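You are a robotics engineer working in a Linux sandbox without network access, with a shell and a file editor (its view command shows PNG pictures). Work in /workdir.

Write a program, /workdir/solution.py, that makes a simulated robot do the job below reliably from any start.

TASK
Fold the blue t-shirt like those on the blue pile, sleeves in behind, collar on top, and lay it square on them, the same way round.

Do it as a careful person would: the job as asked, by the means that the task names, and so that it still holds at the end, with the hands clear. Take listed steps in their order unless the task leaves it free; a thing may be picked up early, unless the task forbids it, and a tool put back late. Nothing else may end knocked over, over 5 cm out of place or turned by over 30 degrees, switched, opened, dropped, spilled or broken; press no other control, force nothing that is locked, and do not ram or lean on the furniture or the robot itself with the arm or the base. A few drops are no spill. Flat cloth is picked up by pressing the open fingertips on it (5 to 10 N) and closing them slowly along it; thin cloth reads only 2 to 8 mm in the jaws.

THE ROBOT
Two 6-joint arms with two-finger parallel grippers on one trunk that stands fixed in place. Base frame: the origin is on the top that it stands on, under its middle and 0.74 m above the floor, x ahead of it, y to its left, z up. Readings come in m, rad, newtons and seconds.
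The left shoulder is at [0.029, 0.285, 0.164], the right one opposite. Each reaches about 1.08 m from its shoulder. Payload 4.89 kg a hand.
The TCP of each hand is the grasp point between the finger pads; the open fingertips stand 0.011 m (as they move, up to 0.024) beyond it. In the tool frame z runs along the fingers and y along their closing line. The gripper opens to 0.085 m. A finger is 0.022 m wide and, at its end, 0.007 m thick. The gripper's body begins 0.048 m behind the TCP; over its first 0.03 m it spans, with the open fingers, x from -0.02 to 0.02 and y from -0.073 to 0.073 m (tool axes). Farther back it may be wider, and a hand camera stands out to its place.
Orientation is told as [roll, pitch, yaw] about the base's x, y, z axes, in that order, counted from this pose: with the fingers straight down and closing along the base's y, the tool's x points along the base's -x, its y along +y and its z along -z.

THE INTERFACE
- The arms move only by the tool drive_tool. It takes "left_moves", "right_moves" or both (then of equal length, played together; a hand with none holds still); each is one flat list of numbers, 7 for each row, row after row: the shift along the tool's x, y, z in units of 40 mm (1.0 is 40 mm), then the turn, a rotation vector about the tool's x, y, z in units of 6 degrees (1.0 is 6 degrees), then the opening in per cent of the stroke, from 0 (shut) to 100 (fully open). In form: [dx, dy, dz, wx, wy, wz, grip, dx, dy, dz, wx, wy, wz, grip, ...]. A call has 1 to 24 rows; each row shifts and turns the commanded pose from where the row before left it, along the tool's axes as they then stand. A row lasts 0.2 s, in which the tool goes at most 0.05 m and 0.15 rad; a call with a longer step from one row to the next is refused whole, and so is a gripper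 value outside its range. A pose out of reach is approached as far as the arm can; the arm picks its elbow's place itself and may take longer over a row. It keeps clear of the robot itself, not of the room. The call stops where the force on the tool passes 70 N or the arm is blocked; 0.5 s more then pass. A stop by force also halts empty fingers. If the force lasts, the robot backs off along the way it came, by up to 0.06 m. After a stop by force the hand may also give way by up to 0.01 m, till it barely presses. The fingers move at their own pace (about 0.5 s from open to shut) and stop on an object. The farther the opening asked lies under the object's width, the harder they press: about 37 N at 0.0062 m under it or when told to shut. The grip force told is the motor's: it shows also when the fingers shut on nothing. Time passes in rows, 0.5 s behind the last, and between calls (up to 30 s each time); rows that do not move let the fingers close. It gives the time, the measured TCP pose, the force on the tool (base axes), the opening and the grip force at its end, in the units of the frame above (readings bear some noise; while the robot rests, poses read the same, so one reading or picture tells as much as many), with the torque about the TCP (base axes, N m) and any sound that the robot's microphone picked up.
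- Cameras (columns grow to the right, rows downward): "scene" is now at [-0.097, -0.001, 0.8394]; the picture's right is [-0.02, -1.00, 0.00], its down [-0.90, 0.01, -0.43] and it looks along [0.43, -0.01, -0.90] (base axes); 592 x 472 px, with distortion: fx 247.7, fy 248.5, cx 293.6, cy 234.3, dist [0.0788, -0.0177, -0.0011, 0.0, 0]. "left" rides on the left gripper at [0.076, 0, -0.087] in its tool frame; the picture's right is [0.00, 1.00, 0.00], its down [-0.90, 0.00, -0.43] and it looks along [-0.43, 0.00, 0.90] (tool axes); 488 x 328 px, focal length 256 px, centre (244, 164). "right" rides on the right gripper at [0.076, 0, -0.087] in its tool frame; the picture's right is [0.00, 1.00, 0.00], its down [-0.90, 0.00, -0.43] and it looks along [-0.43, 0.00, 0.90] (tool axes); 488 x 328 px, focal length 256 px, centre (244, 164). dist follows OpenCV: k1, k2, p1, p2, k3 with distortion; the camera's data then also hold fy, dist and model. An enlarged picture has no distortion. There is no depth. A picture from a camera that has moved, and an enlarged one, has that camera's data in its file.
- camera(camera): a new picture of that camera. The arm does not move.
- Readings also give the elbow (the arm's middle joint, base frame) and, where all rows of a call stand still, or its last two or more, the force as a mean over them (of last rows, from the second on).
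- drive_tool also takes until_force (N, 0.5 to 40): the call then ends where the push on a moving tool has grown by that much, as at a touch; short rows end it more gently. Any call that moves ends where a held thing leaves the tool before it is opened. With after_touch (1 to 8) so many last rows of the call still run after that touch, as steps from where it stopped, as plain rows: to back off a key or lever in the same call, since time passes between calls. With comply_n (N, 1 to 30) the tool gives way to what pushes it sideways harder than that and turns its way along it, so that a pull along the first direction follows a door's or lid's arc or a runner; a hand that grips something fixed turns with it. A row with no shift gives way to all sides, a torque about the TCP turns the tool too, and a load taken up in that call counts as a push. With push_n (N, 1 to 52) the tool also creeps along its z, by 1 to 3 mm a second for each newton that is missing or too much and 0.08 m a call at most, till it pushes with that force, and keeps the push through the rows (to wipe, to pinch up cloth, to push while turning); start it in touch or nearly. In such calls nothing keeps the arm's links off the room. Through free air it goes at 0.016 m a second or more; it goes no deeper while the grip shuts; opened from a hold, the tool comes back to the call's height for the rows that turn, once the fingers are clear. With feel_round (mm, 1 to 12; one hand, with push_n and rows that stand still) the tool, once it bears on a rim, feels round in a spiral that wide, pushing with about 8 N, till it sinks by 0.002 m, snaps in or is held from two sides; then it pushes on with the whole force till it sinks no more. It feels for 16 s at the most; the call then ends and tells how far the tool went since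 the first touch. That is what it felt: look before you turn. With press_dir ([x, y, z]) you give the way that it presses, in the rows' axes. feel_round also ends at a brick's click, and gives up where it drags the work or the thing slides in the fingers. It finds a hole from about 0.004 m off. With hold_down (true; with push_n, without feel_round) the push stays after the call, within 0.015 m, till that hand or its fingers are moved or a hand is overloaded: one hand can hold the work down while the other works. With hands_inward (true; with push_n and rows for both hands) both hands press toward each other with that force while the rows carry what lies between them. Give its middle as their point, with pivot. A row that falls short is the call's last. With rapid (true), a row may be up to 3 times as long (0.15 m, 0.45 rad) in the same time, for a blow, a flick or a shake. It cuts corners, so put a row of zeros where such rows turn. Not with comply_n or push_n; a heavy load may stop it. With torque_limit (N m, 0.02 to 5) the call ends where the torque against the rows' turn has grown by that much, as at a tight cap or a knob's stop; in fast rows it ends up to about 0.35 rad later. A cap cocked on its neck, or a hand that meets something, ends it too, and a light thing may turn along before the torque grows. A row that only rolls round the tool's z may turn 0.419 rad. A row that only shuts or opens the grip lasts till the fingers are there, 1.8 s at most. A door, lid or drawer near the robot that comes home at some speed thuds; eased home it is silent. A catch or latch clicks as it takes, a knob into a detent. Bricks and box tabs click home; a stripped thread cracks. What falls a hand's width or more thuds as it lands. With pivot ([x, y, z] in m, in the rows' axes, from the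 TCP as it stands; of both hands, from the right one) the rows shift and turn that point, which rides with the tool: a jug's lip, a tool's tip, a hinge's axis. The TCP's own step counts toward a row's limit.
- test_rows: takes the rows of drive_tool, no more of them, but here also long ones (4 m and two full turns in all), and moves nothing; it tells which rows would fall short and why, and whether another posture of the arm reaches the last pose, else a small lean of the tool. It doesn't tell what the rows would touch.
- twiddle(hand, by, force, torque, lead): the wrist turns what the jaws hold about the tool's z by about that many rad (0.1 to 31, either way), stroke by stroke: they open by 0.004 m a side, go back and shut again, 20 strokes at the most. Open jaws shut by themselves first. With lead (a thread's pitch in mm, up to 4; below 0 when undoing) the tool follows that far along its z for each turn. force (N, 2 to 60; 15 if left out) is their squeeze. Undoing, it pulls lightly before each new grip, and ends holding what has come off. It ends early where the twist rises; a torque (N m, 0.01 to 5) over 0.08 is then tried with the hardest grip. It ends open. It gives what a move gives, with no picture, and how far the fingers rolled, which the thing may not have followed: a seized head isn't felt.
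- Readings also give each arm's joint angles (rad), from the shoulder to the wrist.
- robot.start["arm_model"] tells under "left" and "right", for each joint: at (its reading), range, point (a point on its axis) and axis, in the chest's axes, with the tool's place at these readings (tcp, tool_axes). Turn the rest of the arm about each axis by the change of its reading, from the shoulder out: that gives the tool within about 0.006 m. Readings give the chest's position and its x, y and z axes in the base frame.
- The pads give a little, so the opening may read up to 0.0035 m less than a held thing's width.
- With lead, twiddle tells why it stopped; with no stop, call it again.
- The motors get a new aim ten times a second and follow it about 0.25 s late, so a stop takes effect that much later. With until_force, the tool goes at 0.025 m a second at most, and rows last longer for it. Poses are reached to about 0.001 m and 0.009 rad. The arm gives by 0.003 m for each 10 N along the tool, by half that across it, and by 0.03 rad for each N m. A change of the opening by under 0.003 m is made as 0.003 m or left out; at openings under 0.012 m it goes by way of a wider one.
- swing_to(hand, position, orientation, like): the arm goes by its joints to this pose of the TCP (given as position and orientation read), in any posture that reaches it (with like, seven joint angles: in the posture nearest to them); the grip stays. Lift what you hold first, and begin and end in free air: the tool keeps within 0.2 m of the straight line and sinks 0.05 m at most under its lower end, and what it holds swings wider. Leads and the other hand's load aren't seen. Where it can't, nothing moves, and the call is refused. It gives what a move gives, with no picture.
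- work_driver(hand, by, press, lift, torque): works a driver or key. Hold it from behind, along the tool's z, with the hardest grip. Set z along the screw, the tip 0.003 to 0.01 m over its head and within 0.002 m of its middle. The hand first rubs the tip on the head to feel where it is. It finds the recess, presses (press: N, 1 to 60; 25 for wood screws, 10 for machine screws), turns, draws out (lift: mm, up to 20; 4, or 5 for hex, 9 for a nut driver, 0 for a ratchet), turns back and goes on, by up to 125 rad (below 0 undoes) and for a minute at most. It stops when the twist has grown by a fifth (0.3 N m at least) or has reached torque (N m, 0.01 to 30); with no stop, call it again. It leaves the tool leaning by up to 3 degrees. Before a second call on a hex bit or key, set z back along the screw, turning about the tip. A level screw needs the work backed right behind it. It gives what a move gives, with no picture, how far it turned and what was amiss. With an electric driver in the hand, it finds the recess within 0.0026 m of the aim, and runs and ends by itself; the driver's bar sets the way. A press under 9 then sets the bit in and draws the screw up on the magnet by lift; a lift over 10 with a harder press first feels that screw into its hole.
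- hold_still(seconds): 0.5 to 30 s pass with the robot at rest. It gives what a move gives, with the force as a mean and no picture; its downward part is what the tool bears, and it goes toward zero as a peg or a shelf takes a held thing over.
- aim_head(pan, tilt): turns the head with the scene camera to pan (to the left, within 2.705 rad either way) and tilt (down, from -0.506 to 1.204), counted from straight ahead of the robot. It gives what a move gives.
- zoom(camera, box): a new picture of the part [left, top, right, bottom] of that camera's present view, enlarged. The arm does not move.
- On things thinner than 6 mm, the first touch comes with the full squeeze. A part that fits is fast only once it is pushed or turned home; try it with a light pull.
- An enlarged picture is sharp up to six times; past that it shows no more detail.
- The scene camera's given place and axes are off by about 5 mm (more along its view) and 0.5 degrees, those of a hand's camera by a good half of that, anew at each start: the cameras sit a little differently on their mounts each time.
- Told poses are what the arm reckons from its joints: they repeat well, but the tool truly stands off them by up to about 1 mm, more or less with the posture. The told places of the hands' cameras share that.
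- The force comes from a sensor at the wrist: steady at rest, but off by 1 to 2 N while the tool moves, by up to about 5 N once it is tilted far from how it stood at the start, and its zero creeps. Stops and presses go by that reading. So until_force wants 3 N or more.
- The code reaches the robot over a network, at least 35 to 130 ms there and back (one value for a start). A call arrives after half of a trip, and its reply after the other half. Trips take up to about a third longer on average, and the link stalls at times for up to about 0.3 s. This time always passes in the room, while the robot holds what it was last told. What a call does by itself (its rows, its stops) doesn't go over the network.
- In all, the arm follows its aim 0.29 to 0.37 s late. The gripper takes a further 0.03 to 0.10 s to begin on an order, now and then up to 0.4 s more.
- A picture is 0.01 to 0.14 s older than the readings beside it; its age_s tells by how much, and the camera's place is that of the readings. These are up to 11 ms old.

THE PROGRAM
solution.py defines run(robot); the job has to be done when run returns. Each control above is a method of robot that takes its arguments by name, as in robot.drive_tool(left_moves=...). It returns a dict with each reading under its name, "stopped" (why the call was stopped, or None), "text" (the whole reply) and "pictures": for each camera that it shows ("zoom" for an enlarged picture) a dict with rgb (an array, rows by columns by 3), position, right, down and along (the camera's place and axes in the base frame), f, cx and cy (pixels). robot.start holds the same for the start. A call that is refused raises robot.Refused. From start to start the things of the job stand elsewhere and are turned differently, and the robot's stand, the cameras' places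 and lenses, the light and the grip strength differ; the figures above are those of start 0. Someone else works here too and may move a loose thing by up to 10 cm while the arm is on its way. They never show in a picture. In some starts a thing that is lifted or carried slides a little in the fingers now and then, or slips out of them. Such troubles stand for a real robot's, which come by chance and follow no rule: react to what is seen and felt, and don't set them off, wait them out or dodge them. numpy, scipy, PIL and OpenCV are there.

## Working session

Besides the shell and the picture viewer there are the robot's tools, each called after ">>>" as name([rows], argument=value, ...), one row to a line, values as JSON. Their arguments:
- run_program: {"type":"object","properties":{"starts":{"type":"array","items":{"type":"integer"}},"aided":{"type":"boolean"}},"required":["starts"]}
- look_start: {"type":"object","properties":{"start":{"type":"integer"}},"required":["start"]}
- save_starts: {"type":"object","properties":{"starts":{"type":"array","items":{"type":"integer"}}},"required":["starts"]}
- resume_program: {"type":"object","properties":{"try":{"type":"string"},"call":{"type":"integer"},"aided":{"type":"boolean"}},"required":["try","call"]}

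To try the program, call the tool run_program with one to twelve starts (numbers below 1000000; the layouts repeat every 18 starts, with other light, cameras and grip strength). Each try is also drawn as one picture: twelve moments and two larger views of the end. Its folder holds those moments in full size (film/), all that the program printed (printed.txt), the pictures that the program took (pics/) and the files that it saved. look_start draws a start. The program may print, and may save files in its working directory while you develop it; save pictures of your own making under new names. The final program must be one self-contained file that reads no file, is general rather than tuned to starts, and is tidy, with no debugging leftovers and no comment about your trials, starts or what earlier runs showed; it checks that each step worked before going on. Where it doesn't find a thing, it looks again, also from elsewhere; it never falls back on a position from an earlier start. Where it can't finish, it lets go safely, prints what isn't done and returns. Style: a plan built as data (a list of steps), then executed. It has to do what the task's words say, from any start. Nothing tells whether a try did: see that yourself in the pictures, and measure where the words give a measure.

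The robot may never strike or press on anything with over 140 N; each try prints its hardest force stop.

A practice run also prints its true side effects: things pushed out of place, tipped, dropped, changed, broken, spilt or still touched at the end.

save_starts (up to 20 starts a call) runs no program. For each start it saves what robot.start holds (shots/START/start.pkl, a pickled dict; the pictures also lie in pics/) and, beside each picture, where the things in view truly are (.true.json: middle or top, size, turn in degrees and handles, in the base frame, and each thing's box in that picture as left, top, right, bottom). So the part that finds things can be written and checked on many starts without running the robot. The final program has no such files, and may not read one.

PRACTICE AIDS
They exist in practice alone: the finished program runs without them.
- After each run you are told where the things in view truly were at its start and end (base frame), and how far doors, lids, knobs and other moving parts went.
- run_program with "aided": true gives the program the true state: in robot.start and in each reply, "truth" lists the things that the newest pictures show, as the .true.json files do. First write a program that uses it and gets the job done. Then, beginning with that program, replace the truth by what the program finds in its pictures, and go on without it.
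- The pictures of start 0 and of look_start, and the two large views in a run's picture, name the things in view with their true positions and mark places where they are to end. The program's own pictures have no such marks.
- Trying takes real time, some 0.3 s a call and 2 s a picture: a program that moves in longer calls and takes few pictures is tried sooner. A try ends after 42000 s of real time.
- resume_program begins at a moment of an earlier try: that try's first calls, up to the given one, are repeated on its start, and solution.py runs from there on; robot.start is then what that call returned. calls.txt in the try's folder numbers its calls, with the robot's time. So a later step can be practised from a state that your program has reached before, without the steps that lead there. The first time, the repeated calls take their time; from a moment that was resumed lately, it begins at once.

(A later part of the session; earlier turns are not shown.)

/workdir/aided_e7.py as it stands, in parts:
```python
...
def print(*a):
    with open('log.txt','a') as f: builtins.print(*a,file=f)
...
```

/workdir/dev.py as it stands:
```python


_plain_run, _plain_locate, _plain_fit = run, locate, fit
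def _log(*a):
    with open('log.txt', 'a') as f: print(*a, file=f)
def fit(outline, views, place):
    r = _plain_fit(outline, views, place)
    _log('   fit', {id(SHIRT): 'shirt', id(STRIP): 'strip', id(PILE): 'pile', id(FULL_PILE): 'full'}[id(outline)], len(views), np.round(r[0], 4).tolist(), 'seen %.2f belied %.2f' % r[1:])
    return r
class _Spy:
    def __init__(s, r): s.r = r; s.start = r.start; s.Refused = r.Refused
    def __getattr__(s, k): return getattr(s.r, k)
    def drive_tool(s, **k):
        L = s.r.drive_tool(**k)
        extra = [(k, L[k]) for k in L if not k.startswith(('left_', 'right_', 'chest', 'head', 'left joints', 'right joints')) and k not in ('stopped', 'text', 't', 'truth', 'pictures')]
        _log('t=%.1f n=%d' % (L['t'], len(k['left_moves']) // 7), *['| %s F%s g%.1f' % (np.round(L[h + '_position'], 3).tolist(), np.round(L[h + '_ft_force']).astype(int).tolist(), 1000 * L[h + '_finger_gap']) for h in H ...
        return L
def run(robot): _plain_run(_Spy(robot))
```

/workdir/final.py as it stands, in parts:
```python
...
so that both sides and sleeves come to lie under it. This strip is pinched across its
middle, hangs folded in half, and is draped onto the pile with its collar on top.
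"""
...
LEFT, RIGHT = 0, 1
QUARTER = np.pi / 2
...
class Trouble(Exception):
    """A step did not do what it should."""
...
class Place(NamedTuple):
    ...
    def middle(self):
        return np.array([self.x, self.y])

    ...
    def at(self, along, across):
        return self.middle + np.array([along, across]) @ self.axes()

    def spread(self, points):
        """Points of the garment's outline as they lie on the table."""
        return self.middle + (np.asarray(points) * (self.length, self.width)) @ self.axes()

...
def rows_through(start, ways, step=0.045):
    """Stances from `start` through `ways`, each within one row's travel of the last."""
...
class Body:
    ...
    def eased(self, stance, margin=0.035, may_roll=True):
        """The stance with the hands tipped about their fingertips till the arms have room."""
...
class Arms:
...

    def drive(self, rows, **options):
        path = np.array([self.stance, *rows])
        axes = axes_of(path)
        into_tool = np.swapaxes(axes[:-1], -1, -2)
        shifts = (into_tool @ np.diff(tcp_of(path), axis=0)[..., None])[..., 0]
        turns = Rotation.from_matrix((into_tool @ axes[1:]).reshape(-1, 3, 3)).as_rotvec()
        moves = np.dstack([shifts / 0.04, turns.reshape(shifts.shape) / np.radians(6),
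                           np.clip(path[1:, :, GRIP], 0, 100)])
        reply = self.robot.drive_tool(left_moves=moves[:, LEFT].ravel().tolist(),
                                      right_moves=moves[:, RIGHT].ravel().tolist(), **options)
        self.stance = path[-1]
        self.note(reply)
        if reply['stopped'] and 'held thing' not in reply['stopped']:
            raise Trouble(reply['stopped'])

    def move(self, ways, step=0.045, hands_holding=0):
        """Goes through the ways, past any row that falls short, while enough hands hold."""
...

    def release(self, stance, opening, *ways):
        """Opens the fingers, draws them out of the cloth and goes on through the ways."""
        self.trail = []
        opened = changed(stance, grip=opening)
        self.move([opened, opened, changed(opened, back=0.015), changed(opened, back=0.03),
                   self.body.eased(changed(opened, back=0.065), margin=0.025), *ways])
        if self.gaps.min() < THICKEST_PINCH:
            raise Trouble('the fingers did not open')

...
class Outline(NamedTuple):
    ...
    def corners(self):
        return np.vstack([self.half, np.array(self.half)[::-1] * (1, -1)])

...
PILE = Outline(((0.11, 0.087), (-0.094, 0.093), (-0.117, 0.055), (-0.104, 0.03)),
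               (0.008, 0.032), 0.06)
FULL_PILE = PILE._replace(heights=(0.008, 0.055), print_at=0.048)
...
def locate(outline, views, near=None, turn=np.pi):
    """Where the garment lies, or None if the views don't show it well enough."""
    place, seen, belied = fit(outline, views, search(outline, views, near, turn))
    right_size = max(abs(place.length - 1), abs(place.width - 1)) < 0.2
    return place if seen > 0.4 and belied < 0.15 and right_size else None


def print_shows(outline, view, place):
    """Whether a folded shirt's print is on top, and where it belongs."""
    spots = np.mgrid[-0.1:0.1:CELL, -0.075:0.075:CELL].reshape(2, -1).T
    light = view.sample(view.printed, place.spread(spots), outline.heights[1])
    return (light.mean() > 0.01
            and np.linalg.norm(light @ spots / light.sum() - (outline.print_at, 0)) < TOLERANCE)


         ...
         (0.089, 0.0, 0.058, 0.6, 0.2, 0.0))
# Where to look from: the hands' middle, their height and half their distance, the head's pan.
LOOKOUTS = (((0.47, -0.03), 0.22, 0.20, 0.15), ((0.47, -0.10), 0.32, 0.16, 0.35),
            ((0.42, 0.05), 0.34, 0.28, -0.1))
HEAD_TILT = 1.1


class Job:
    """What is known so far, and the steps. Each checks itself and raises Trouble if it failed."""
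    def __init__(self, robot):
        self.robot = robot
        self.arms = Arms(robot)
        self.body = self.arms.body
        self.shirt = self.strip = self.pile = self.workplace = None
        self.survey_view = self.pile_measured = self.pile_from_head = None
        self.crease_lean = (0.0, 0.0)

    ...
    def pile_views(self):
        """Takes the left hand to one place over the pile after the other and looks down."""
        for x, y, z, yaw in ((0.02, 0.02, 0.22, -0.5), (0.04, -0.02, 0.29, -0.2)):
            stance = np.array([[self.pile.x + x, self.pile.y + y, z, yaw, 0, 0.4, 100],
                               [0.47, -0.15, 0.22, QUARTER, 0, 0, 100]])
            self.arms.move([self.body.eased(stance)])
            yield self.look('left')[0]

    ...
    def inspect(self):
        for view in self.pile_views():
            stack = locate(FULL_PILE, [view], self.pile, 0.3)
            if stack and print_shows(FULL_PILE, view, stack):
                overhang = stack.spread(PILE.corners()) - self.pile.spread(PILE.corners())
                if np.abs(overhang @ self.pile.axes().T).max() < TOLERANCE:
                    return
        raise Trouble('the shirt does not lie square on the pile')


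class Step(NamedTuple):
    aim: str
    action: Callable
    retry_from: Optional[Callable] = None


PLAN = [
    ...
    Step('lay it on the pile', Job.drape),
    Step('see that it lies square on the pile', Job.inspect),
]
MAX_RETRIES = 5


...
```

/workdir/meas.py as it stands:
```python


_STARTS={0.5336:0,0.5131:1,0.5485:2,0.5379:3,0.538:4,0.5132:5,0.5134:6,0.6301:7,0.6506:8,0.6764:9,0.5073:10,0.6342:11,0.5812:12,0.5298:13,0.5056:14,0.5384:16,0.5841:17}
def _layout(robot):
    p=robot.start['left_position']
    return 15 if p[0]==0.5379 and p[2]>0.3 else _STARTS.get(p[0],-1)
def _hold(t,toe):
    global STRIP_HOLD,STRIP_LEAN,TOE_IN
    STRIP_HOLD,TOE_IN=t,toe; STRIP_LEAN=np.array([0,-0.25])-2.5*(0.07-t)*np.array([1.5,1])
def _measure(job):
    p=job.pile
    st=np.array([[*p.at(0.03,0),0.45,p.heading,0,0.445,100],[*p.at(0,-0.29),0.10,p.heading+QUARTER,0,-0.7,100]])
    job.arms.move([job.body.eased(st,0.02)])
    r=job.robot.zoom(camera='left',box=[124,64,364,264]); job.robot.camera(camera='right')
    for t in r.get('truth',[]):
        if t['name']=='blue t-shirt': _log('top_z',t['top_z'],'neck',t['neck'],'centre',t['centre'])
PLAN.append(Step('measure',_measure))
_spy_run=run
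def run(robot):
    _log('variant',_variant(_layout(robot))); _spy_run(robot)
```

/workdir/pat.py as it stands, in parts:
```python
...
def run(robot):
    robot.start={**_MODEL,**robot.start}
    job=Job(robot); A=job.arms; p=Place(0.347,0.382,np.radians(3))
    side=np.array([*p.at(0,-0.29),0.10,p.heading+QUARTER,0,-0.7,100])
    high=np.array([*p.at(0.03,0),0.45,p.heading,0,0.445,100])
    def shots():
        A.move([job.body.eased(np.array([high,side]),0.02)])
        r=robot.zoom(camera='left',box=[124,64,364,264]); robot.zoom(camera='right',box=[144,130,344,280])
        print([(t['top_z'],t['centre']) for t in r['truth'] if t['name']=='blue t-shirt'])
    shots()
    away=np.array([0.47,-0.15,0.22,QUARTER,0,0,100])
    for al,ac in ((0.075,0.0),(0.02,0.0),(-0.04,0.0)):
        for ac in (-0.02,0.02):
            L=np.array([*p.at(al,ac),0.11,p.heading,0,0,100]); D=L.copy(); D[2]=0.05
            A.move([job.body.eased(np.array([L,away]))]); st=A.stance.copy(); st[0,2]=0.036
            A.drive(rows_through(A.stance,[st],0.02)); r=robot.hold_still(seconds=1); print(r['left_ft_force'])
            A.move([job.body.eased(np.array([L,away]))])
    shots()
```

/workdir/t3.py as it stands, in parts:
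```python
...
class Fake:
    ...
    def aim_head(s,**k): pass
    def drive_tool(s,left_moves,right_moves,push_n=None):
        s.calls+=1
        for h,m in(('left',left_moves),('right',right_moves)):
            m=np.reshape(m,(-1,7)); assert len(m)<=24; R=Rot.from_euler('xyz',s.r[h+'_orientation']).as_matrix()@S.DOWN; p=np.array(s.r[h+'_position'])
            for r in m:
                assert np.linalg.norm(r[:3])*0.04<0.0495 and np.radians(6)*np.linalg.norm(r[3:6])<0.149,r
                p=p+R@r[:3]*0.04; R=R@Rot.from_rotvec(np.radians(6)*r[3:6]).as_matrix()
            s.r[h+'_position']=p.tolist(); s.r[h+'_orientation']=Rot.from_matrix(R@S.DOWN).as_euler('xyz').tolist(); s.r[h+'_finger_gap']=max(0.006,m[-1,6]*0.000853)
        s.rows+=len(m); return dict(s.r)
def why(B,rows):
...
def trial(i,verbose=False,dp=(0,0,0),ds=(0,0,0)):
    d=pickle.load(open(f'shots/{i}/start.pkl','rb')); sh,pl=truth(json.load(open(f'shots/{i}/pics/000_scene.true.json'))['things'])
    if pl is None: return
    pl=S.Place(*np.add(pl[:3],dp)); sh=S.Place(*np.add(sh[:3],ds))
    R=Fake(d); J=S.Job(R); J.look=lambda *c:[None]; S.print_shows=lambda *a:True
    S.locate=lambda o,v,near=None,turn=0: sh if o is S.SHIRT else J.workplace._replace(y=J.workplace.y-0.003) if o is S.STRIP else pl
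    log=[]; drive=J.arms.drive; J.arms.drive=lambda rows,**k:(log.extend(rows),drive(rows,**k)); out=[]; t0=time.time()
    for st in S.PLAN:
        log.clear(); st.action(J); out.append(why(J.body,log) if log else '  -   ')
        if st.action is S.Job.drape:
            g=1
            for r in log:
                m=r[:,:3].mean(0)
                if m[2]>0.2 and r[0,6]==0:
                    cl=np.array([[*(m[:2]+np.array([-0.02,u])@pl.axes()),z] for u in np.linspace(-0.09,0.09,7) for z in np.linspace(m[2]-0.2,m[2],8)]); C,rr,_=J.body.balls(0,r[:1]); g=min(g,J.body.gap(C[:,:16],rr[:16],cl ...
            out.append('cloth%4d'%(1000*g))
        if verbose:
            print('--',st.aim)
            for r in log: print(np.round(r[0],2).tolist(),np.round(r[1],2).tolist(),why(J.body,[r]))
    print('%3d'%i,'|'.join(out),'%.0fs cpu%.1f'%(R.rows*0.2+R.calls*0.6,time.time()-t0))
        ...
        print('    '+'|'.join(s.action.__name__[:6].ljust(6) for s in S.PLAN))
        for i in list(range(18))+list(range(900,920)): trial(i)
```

View /workdir/my/touch.png

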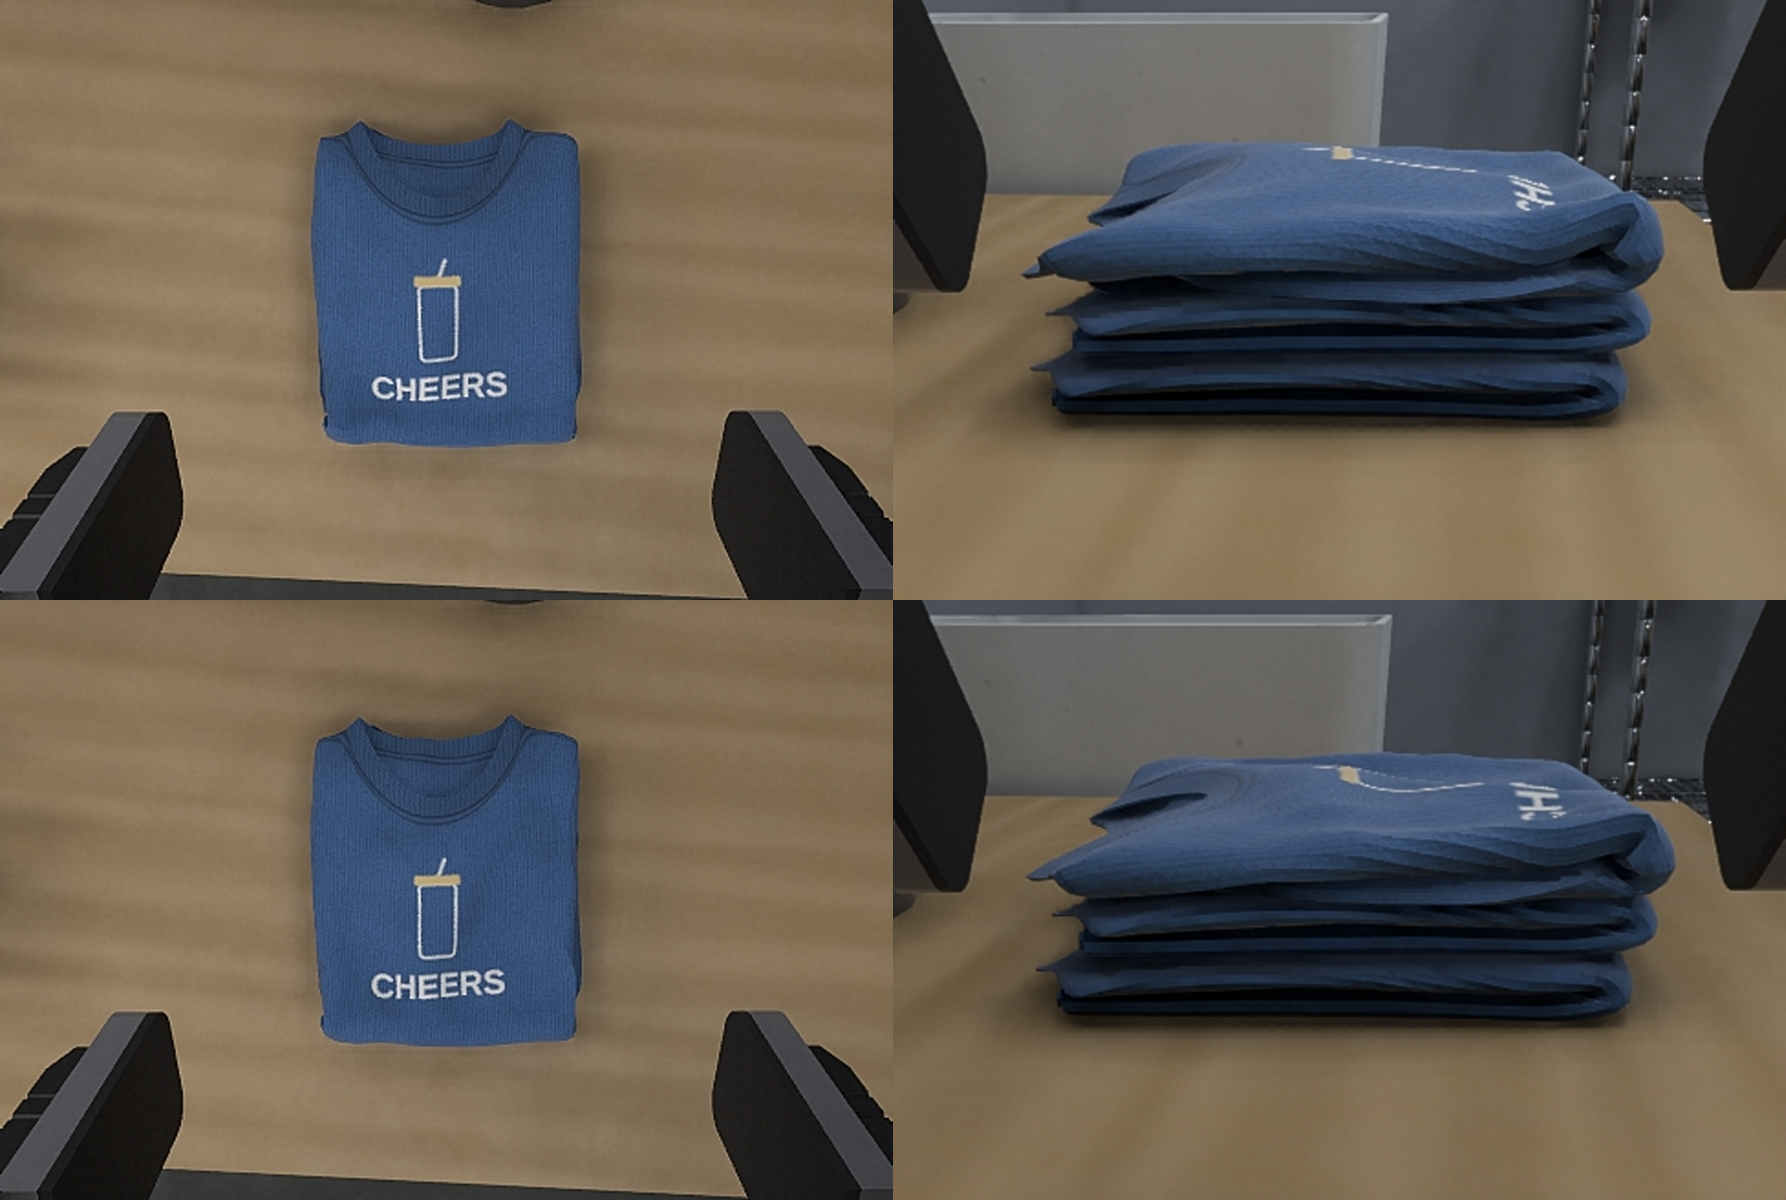

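```bash
cd /workdir && python - <<'E'
s=open('pat.py').read()
a=s.index("    shots()\n    away")
s=s[:a]+'''    away=np.array([0.47,-0.15,0.22,QUARTER,0,0,100])
    def top(r): return [(t['top_z'],t['centre'][2]) for t in r['truth'] if t['name']=='blue t-shirt']
    for al,ac in ((-0.045,-0.021),(-0.045,0.021),(0.0,0.021),(0.0,-0.021),(0.045,-0.021),(0.045,0.021),(0.085,0.021),(0.085,-0.021)):
        L=np.array([*p.at(al,ac),0.08,p.heading,0,0,100])
        up=job.body.eased(np.array([L,away]))
        A.move([up]); st=up.copy(); st[0,2]=0.034
        try: A.drive(rows_through(A.stance,[st],0.02),until_force=3)
        except Trouble as e: print(e)
        r=robot.hold_still(seconds=0.5); print(r['left_ft_force'],r['left_position'],r['t'])
        A.move([up]); print(top(robot.camera(camera='left')))
    shots()
'''
open('pat.py','w').write(s)
E
cat final.py pat.py > solution.py
cat > pv.py <<'E'
import cv2,glob,numpy as np,sys
rows=[]
r=lambda im,h:cv2.resize(im,None,fx=h/im.shape[0],fy=h/im.shape[0],interpolation=cv2.INTER_CUBIC)
for d in sys.argv[1:]:
    f=sorted(glob.glob(f'runs/{d}/pics/*zoom.png'))[-2:]
    a,b=[cv2.imread(x) for x in f]; h,w=a.shape[:2]
    rows.append(np.hstack([r(a[int(.1*h):int(.85*h),int(.25*w):int(.75*w)],500),r(b[::-1,::-1][int(.1*h):int(.85*h)],500)]))
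cv2.imwrite('my/touch.png',np.vstack(rows))
E
```

```text
(no output)
```

>>> resume_program(try="012_start8", call=35, aided=true)

```text
start 8: the program ran to its end; ended at 122 s after 43 calls; force stops 0; side effects: none; picture: runs/014_start8/film.png
truly, at the start (base frame, m): blue t-shirt middle [0.287, -0.079, 0.002], its own corners (two of the hem, then the upper outer ends) [[0.53, -0.229, 0.002], [0.506, 0.103, 0.002], [0.155, 0.164, 0.003], [0.191, -0.339, 0.003]], the middle of its top edge [0.085, -0.094, 0.002], 100% lying open; folded blue t-shirt middle [0.347, 0.382, 0.031], turned 93.0 degrees; folded blue t-shirt middle [0.335, 0.376, 0.01], turned 91.0 degrees
truly, at the end (base frame, m): blue t-shirt middle [0.357, 0.383, 0.053], its own corners (two of the hem, then the upper outer ends) [[0.264, 0.359, 0.048], [0.26, 0.42, 0.049], [0.325, 0.328, 0.059], [0.322, 0.381, 0.046]], the middle of its top edge [0.247, 0.369, 0.043], 28% lying open; folded blue t-shirt middle [0.347, 0.382, 0.031], turned 93.0 degrees; folded blue t-shirt middle [0.335, 0.376, 0.01], turned 91.0 degrees
stopped in row 3 (left hand): the force on the tool changed by as much as was asked; the commanded pose now lies on the row's line, as far along as the tool got
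[-0.4, -0.4, 0.8] [0.3064, 0.3566, 0.0668] 76.9
[(0.078, 0.056)]
stopped in row 3 (left hand): the force on the tool changed by as much as was asked; the commanded pose now lies on the row's line, as far along as the tool got
[0.0, -0.7, 1.4] [0.3037, 0.403, 0.0659] 82.9
[(0.077, 0.056)]
stopped in row 3 (left hand): the force on the tool changed by as much as was asked; the commanded pose now lies on the row's line, as far along as the tool got
[0.1, -0.2, 1.8] [0.346, 0.4033, 0.0649] 88.8
[(0.075, 0.055)]
stopped in row 3 (left hand): the force on the tool changed by as much as was asked; the commanded pose now lies on the row's line, as far along as the tool got
[-0.5, -0.1, 1.2] [0.3483, 0.3615, 0.0628] 94.6
[(0.075, 0.054)]
stopped in row 3 (left hand): the force on the tool changed by as much as was asked; the commanded pose now lies on the row's line, as far along as the tool got
[0.1, -0.2, 2.4] [0.3936, 0.3638, 0.0615] 100.5
[(0.074, 0.054)]
stopped in row 3 (left hand): the force on the tool changed by as much as was asked; the commanded pose now lies on the row's line, as far along as the tool got
[-0.3, -0.1, 1.7] [0.3913, 0.4056, 0.064] 106.2
[(0.074, 0.054)]
stopped in row 3 (left hand): the force on the tool changed by as much as was asked; the commanded pose now lies on the row's line, as far along as the tool got
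[0.3, -0.2, 2.1] [0.4313, 0.4075, 0.0643] 112.0
[(0.073, 0.054)]
stopped in row 3 (left hand): the force on the tool changed by as much as was asked; the commanded pose now lies on the row's line, as far along as the tool got
[1.0, 0.0, 2.0] [0.4337, 0.3658, 0.0621] 117.8
[(0.072, 0.053)]
[(0.072, [0.357, 0.383, 0.053])]
```

```bash
cd /workdir && python pv.py 012_start8 013_start8 014_start8 2>&1 | tail -1; python - <<'E'
import cv2,glob,numpy as np
r=lambda im,h:cv2.resize(im,None,fx=h/im.shape[0],fy=h/im.shape[0],interpolation=cv2.INTER_CUBIC)
rows=[]
for f in (sorted(glob.glob('runs/013_start8/pics/*zoom.png'))[:2],sorted(glob.glob('runs/014_start8/pics/*zoom.png'))[-2:]):
    a,b=[cv2.imread(x) for x in f]; h,w=a.shape[:2]; H=b.shape[0]
    rows.append(np.hstack([r(a[int(.1*h):int(.85*h),int(.25*w):int(.75*w)],500),r(b[::-1,::-1][int(.1*H):int(.85*H)],500)]))
cv2.imwrite('my/touch.png',np.vstack(rows))
E
```

```text
ValueError: not enough values to unpack (expected 2, got 1)
```

View /workdir/my/touch.png

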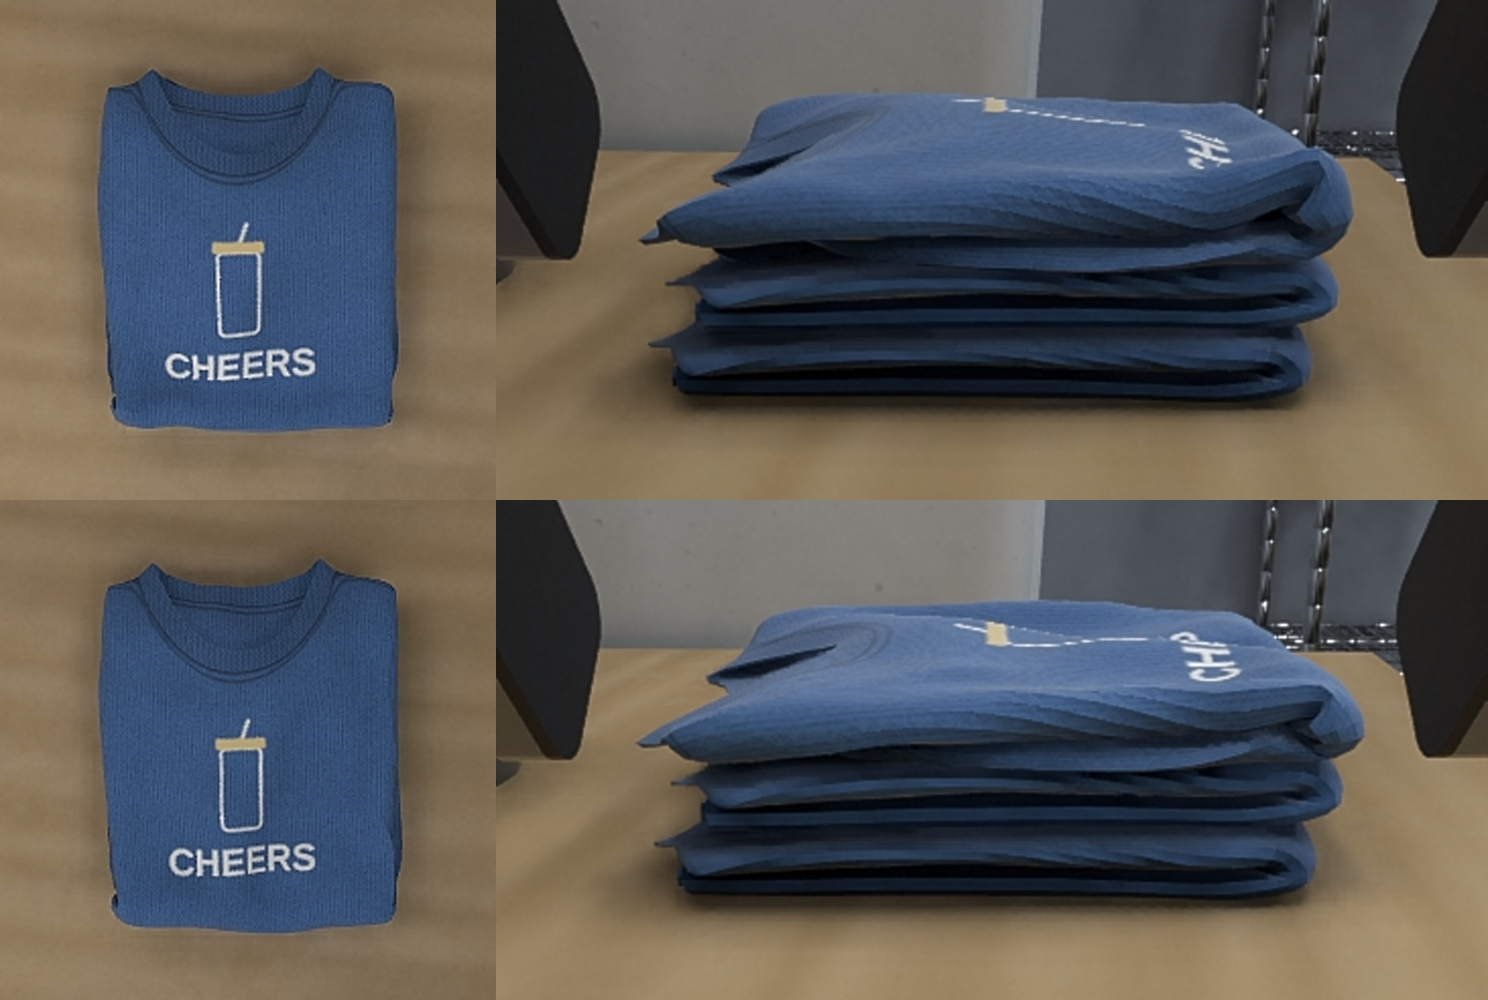

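```bash
cd /workdir && python - <<'E'
s=open('final.py').read()
def rep(a,b):
    global s
    assert s.count(a)==1,a
    s=s.replace(a,b)
rep("""    def drive(self, rows, **options):
""","""    def drive(self, rows, **options):
        \"\"\"Plays the rows in one call; tells if a touch or a loosened hold ended it early.\"\"\"
""")
rep("""        if reply['stopped'] and 'held thing' not in reply['stopped']:
            raise Trouble(reply['stopped'])
""","""        stopped = reply['stopped']
        if stopped and not any(words in stopped for words in ('held thing', 'as was asked')):
            raise Trouble(stopped)
        return bool(stopped)
""")
rep("""    def release(self, stance, opening, *ways):
""","""    def pat(self, stance, depth):
        \"\"\"Lowers the left hand from the stance till it presses lightly, and lifts it again.\"\"\"
        lowered = stance.copy()
        lowered[LEFT, Z] -= depth
        self.move([stance])
        if not self.drive(rows_through(self.stance, [lowered], 0.02), until_force=3):
            raise Trouble('nothing is felt under the fingers')
        self.move([stance])

    def release(self, stance, opening, *ways):
""")
rep("""# Where to look from:""","""# Where the open fingers pat the laid shirt, along and across from its middle.
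PATS = [(along, across) for along in (-0.045, 0.0, 0.04, 0.08) for across in (-0.021, 0.021)]
# Where to look from:""")
rep("""HEAD_TILT = 1.1
""","""HEAD_TILT = 1.1
RIGHT_ASIDE = (0.47, -0.15, 0.22, QUARTER, 0.0, 0.0, 100)
""")
rep("""            stance = np.array([[self.pile.x + x, self.pile.y + y, z, yaw, 0, 0.4, 100],
                               [0.47, -0.15, 0.22, QUARTER, 0, 0, 100]])
            self.arms.move([self.body.eased(stance)])
""","""            left = (*(self.pile.middle + (x, y)), z, yaw, 0.0, 0.4, 100)
            self.arms.move([self.body.eased(np.array([left, RIGHT_ASIDE]))])
""")
rep("""self.shirt = self.strip = self.pile = self.workplace = None""","""self.shirt = self.strip = self.pile = self.stack = self.workplace = None""")
rep("""            stack = locate(FULL_PILE, [view], self.pile, 0.3)
            if stack and print_shows(FULL_PILE, view, stack):
                overhang = stack.spread(PILE.corners()) - self.pile.spread(PILE.corners())
""","""            self.stack = locate(FULL_PILE, [view], self.pile, 0.3)
            if self.stack and print_shows(FULL_PILE, view, self.stack):
                overhang = self.stack.spread(PILE.corners()) - self.pile.spread(PILE.corners())
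""")
rep("""        raise Trouble('the shirt does not lie square on the pile')

""","""        raise Trouble('the shirt does not lie square on the pile')

    def pat_flat(self):
        for along, across in PATS:
            left = (*self.stack.at(along, across), 0.08, self.stack.heading, 0.0, 0.0, 100)
            stance = self.body.eased(np.array([left, RIGHT_ASIDE]), may_roll=False)
            self.arms.pat(stance, depth=0.06)

""")
rep("""    Step('see that it lies square on the pile', Job.inspect),
""","""    Step('see that it lies square on the pile', Job.inspect),
    Step('pat it flat', Job.pat_flat),
    Step('lift the hand clear and see that it still lies square', Job.inspect),
""")
rep("""hangs folded in half, and is draped onto the pile with its collar on top.""","""hangs folded in half, is draped onto the pile with its collar on top, and is patted flat.""".replace("hangs folded in half, is draped onto the pile with its collar on top, and is patted flat.","hangs folded in half, is draped onto the pile with its collar on top, and patted flat."))
open('final.py','w').write(s)
t=open('t3.py').read()
t=t.replace("def drive_tool(s,left_moves,right_moves,push_n=None):","def drive_tool(s,left_moves,right_moves,push_n=None,until_force=None):")
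t=t.replace("s.rows+=len(m); return dict(s.r)","s.rows+=len(m); return dict(s.r,stopped='as was asked' if until_force else None)")
t=t.replace("(log.extend(rows),drive(rows,**k))","(log.extend(rows),drive(rows,**k))[1]")
t=t.replace("list(range(18))+list(range(900,920))","range(18)")
open('t3.py','w').write(t)
E
python t3.py | cut -c1-4,46-; awk 'length>100' final.py; python t3.py 10 | sed -n '/pat it flat/,$p' | head -40
```

```text
    |find_s|approa|pinch_|carry_|drape |inspec|pat_fl|inspec
  0 |160Rwa| 24Lar| 24Lar| 32Lar| 31Lar|cloth 112| 93Rre| 77Lse|174Rwa 72s cpu0.7
  1 |160Rwa| 24Lar| 24Lar| 32Lar| 39Rre|cloth   5| 76Rre| 34Lma|100Lwa 74s cpu0.6
  2 |160Rwa| 24Lar| 24Lar| 32Lar| 28Rre|cloth  99| 83Rre| 61Lwa|174Rwa 73s cpu0.5
  3 |160Rwa| 24Lar| 24Lar| 32Lar| 31Lar|cloth  -7| 87Lwa| 33Lwa| 87Lwa 73s cpu0.4
  4 |160Rwa| 24Lar| 24Lar| 32Lar| 28Rre|cloth  84| 83Rre| 40Lwa|165Lwa 73s cpu0.4
  5 |160Rwa| 24Lar| 24Lar| 32Lar| 31Lar|cloth  94| 78Rre| 63Lwa|174Rwa 72s cpu0.3
  6 |159Rwa| 24Lar| 24Lar| 32Lar| 31Lar|cloth  76| 89Rre| 39Lwa|165Lwa 73s cpu0.4
  7 |160Rwa| 24Lar| 24Lar| 32Lar| 28Rre|cloth  72| 82Rre| 44Lwa|154Lwa 74s cpu0.5
  8 |160Rwa| 24Lar| 24Lar| 32Lar| 31Lar|cloth  42| 65Rre| 60Lwa|131Lwa 73s cpu0.4
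  9 |160Rwa| 24Lar| 24Lar| 32Lar| 31Lar|cloth 113| 71Rre| 77Lse|174Rwa 72s cpu0.3
 10 |160Rwa| 24Lar| 24Lar| 32Lar| 31Lar|cloth  -2| 79Lwa| 36Lse| 79Lwa 73s cpu0.4
 11 |160Rwa| 24Lar| 24Lar| 32Lar| 31Lar|cloth 103| 74Rre| 75Lse|174Rwa 73s cpu0.4
 12 |160Rwa| 24Lar| 24Lar| 32Lar| 31Lar|cloth  55|108Lar| 45Lwa|147Lwa 72s cpu0.4
 13 |160Rwa| 24Lar| 24Lar| 32Lar| 30Rre|cloth  51| 73Rre| 37Lwa|139Lwa 75s cpu0.5
 14 |160Rwa| 24Lar| 24Lar| 32Lar| 31Lar|cloth 110| 94Rre| 77Lse|174Rwa 72s cpu0.4
 15 |160Rwa| 24Lar| 24Lar| 32Lar| 23Rre|cloth  46| 67Rre| 47Lwa|134Lwa 74s cpu0.5
 16 |160Rwa| 24Lar| 24Lar| 32Lar| 31Lar|cloth  20|104Lwa| 43Lwa|104Lwa 72s cpu0.4
 17 |160Rwa| 24Lar| 24Lar| 32Lar| 31Rre|cloth  48| 68Rre| 40Lwa|132Lwa 74s cpu0.4
-- pat it flat
[0.3, 0.46, 0.18, -0.41, 0.0, 0.38, 100.0] [0.47, -0.15, 0.22, 1.57, 0.0, -0.0, 100.0]  68Lwa
[0.29, 0.45, 0.15, -0.33, 0.0, 0.35, 100.0] [0.47, -0.15, 0.22, 1.57, 0.0, -0.0, 100.0]  57Lwa
[0.27, 0.44, 0.12, -0.24, 0.0, 0.33, 100.0] [0.47, -0.15, 0.22, 1.57, 0.0, -0.0, 100.0]  47Lwa
[0.25, 0.43, 0.08, -0.16, 0.0, 0.3, 100.0] [0.47, -0.15, 0.22, 1.57, 0.0, 0.0, 100.0]  40Lwa
[0.25, 0.43, 0.06, -0.16, 0.0, 0.3, 100.0] [0.47, -0.15, 0.22, 1.57, 0.0, 0.0, 100.0]  53Lwa
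[0.25, 0.43, 0.04, -0.16, 0.0, 0.3, 100.0] [0.47, -0.15, 0.22, 1.57, 0.0, 0.0, 100.0]  58Lse
[0.25, 0.43, 0.02, -0.16, 0.0, 0.3, 100.0] [0.47, -0.15, 0.22, 1.57, 0.0, 0.0, 100.0]  57Lse
[0.25, 0.43, 0.05, -0.16, 0.0, 0.3, 100.0] [0.47, -0.15, 0.22, 1.57, 0.0, 0.0, 100.0]  59Lse
[0.25, 0.43, 0.08, -0.16, 0.0, 0.3, 100.0] [0.47, -0.15, 0.22, 1.57, 0.0, 0.0, 100.0]  40Lwa
[0.26, 0.47, 0.08, -0.16, 0.0, 0.2, 100.0] [0.47, -0.15, 0.22, 1.57, 0.0, 0.0, 100.0]  48Lwa
[0.26, 0.47, 0.06, -0.16, 0.0, 0.2, 100.0] [0.47, -0.15, 0.22, 1.57, 0.0, 0.0, 100.0]  59Lwa
[0.26, 0.47, 0.04, -0.16, 0.0, 0.2, 100.0] [0.47, -0.15, 0.22, 1.57, 0.0, 0.0, 100.0]  61Lse
[0.26, 0.47, 0.02, -0.16, 0.0, 0.2, 100.0] [0.47, -0.15, 0.22, 1.57, 0.0, 0.0, 100.0]  47Lse
[0.26, 0.47, 0.05, -0.16, 0.0, 0.2, 100.0] [0.47, -0.15, 0.22, 1.57, 0.0, 0.0, 100.0]  66Lwa
[0.26, 0.47, 0.08, -0.16, 0.0, 0.2, 100.0] [0.47, -0.15, 0.22, 1.57, 0.0, 0.0, 100.0]  48Lwa
[0.28, 0.45, 0.08, -0.16, 0.0, 0.2, 100.0] [0.47, -0.15, 0.22, 1.57, 0.0, 0.0, 100.0]  49Lwa
[0.3, 0.42, 0.08, -0.16, 0.0, 0.2, 100.0] [0.47, -0.15, 0.22, 1.57, 0.0, 0.0, 100.0]  60Lwa
[0.3, 0.42, 0.06, -0.16, 0.0, 0.2, 100.0] [0.47, -0.15, 0.22, 1.57, 0.0, 0.0, 100.0]  75Lwa
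[0.3, 0.42, 0.04, -0.16, 0.0, 0.2, 100.0] [0.47, -0.15, 0.22, 1.57, 0.0, 0.0, 100.0]  85Lse
[0.3, 0.42, 0.02, -0.16, 0.0, 0.2, 100.0] [0.47, -0.15, 0.22, 1.57, 0.0, 0.0, 100.0]  73Lse
[0.3, 0.42, 0.05, -0.16, 0.0, 0.2, 100.0] [0.47, -0.15, 0.22, 1.57, 0.0, 0.0, 100.0]  84Lwa
[0.3, 0.42, 0.08, -0.16, 0.0, 0.2, 100.0] [0.47, -0.15, 0.22, 1.57, 0.0, 0.0, 100.0]  60Lwa
[0.3, 0.44, 0.08, -0.16, 0.0, 0.1, 100.0] [0.47, -0.15, 0.22, 1.57, 0.0, 0.0, 100.0]  46Lwa
[0.3, 0.47, 0.08, -0.16, 0.0, 0.0, 100.0] [0.47, -0.15, 0.22, 1.57, 0.0, 0.0, 100.0]  46Lwa
[0.3, 0.47, 0.06, -0.16, 0.0, 0.0, 100.0] [0.47, -0.15, 0.22, 1.57, 0.0, 0.0, 100.0]  58Lwa
[0.3, 0.47, 0.04, -0.16, 0.0, 0.0, 100.0] [0.47, -0.15, 0.22, 1.57, 0.0, 0.0, 100.0]  50Lse
[0.3, 0.47, 0.02, -0.16, 0.0, 0.0, 100.0] [0.47, -0.15, 0.22, 1.57, 0.0, 0.0, 100.0]  36Lse
[0.3, 0.47, 0.05, -0.16, 0.0, 0.0, 100.0] [0.47, -0.15, 0.22, 1.57, 0.0, 0.0, 100.0]  57Lse
[0.3, 0.47, 0.08, -0.16, 0.0, 0.0, 100.0] [0.47, -0.15, 0.22, 1.57, 0.0, 0.0, 100.0]  46Lwa
[0.32, 0.44, 0.08, -0.16, 0.0, 0.0, 100.0] [0.47, -0.15, 0.22, 1.57, 0.0, 0.0, 100.0]  44Lwa
[0.34, 0.42, 0.08, -0.16, 0.0, 0.0, 100.0] [0.47, -0.15, 0.22, 1.57, 0.0, 0.0, 100.0]  51Lwa
[0.34, 0.42, 0.06, -0.16, 0.0, 0.0, 100.0] [0.47, -0.15, 0.22, 1.57, 0.0, 0.0, 100.0]  67Lwa
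[0.34, 0.42, 0.04, -0.16, 0.0, 0.0, 100.0] [0.47, -0.15, 0.22, 1.57, 0.0, 0.0, 100.0]  68Lse
[0.34, 0.42, 0.02, -0.16, 0.0, 0.0, 100.0] [0.47, -0.15, 0.22, 1.57, 0.0, 0.0, 100.0]  56Lse
[0.34, 0.42, 0.05, -0.16, 0.0, 0.0, 100.0] [0.47, -0.15, 0.22, 1.57, 0.0, 0.0, 100.0]  74Lse
[0.34, 0.42, 0.08, -0.16, 0.0, 0.0, 100.0] [0.47, -0.15, 0.22, 1.57, 0.0, 0.0, 100.0]  51Lwa
[0.34, 0.46, 0.08, -0.16, 0.0, 0.0, 100.0] [0.47, -0.15, 0.22, 1.57, 0.0, 0.0, 100.0]  77Lwa
[0.34, 0.46, 0.06, -0.16, 0.0, 0.0, 100.0] [0.47, -0.15, 0.22, 1.57, 0.0, 0.0, 100.0]  87Lse
[0.34, 0.46, 0.04, -0.16, 0.0, 0.0, 100.0] [0.47, -0.15, 0.22, 1.57, 0.0, 0.0, 100.0]  74Lse
```

```bash
cd /workdir && python - <<'E'
s=open('meas.py').read()
s=s[s.index('def _measure'):s.index('_spy_run=run')]
s=s.replace("job.robot.camera(camera='right')","job.robot.camera(camera='right')")
open('meas2.py','w').write(s)
d=open('dev.py').read()
d=d.replace("if extra else '')","if extra and 'as was asked' not in str(extra) else '')")
open('dev.py','w').write(d)
E
cat final.py dev.py meas2.py > solution.py; python -c "import solution"
```

```text
(no output)
```

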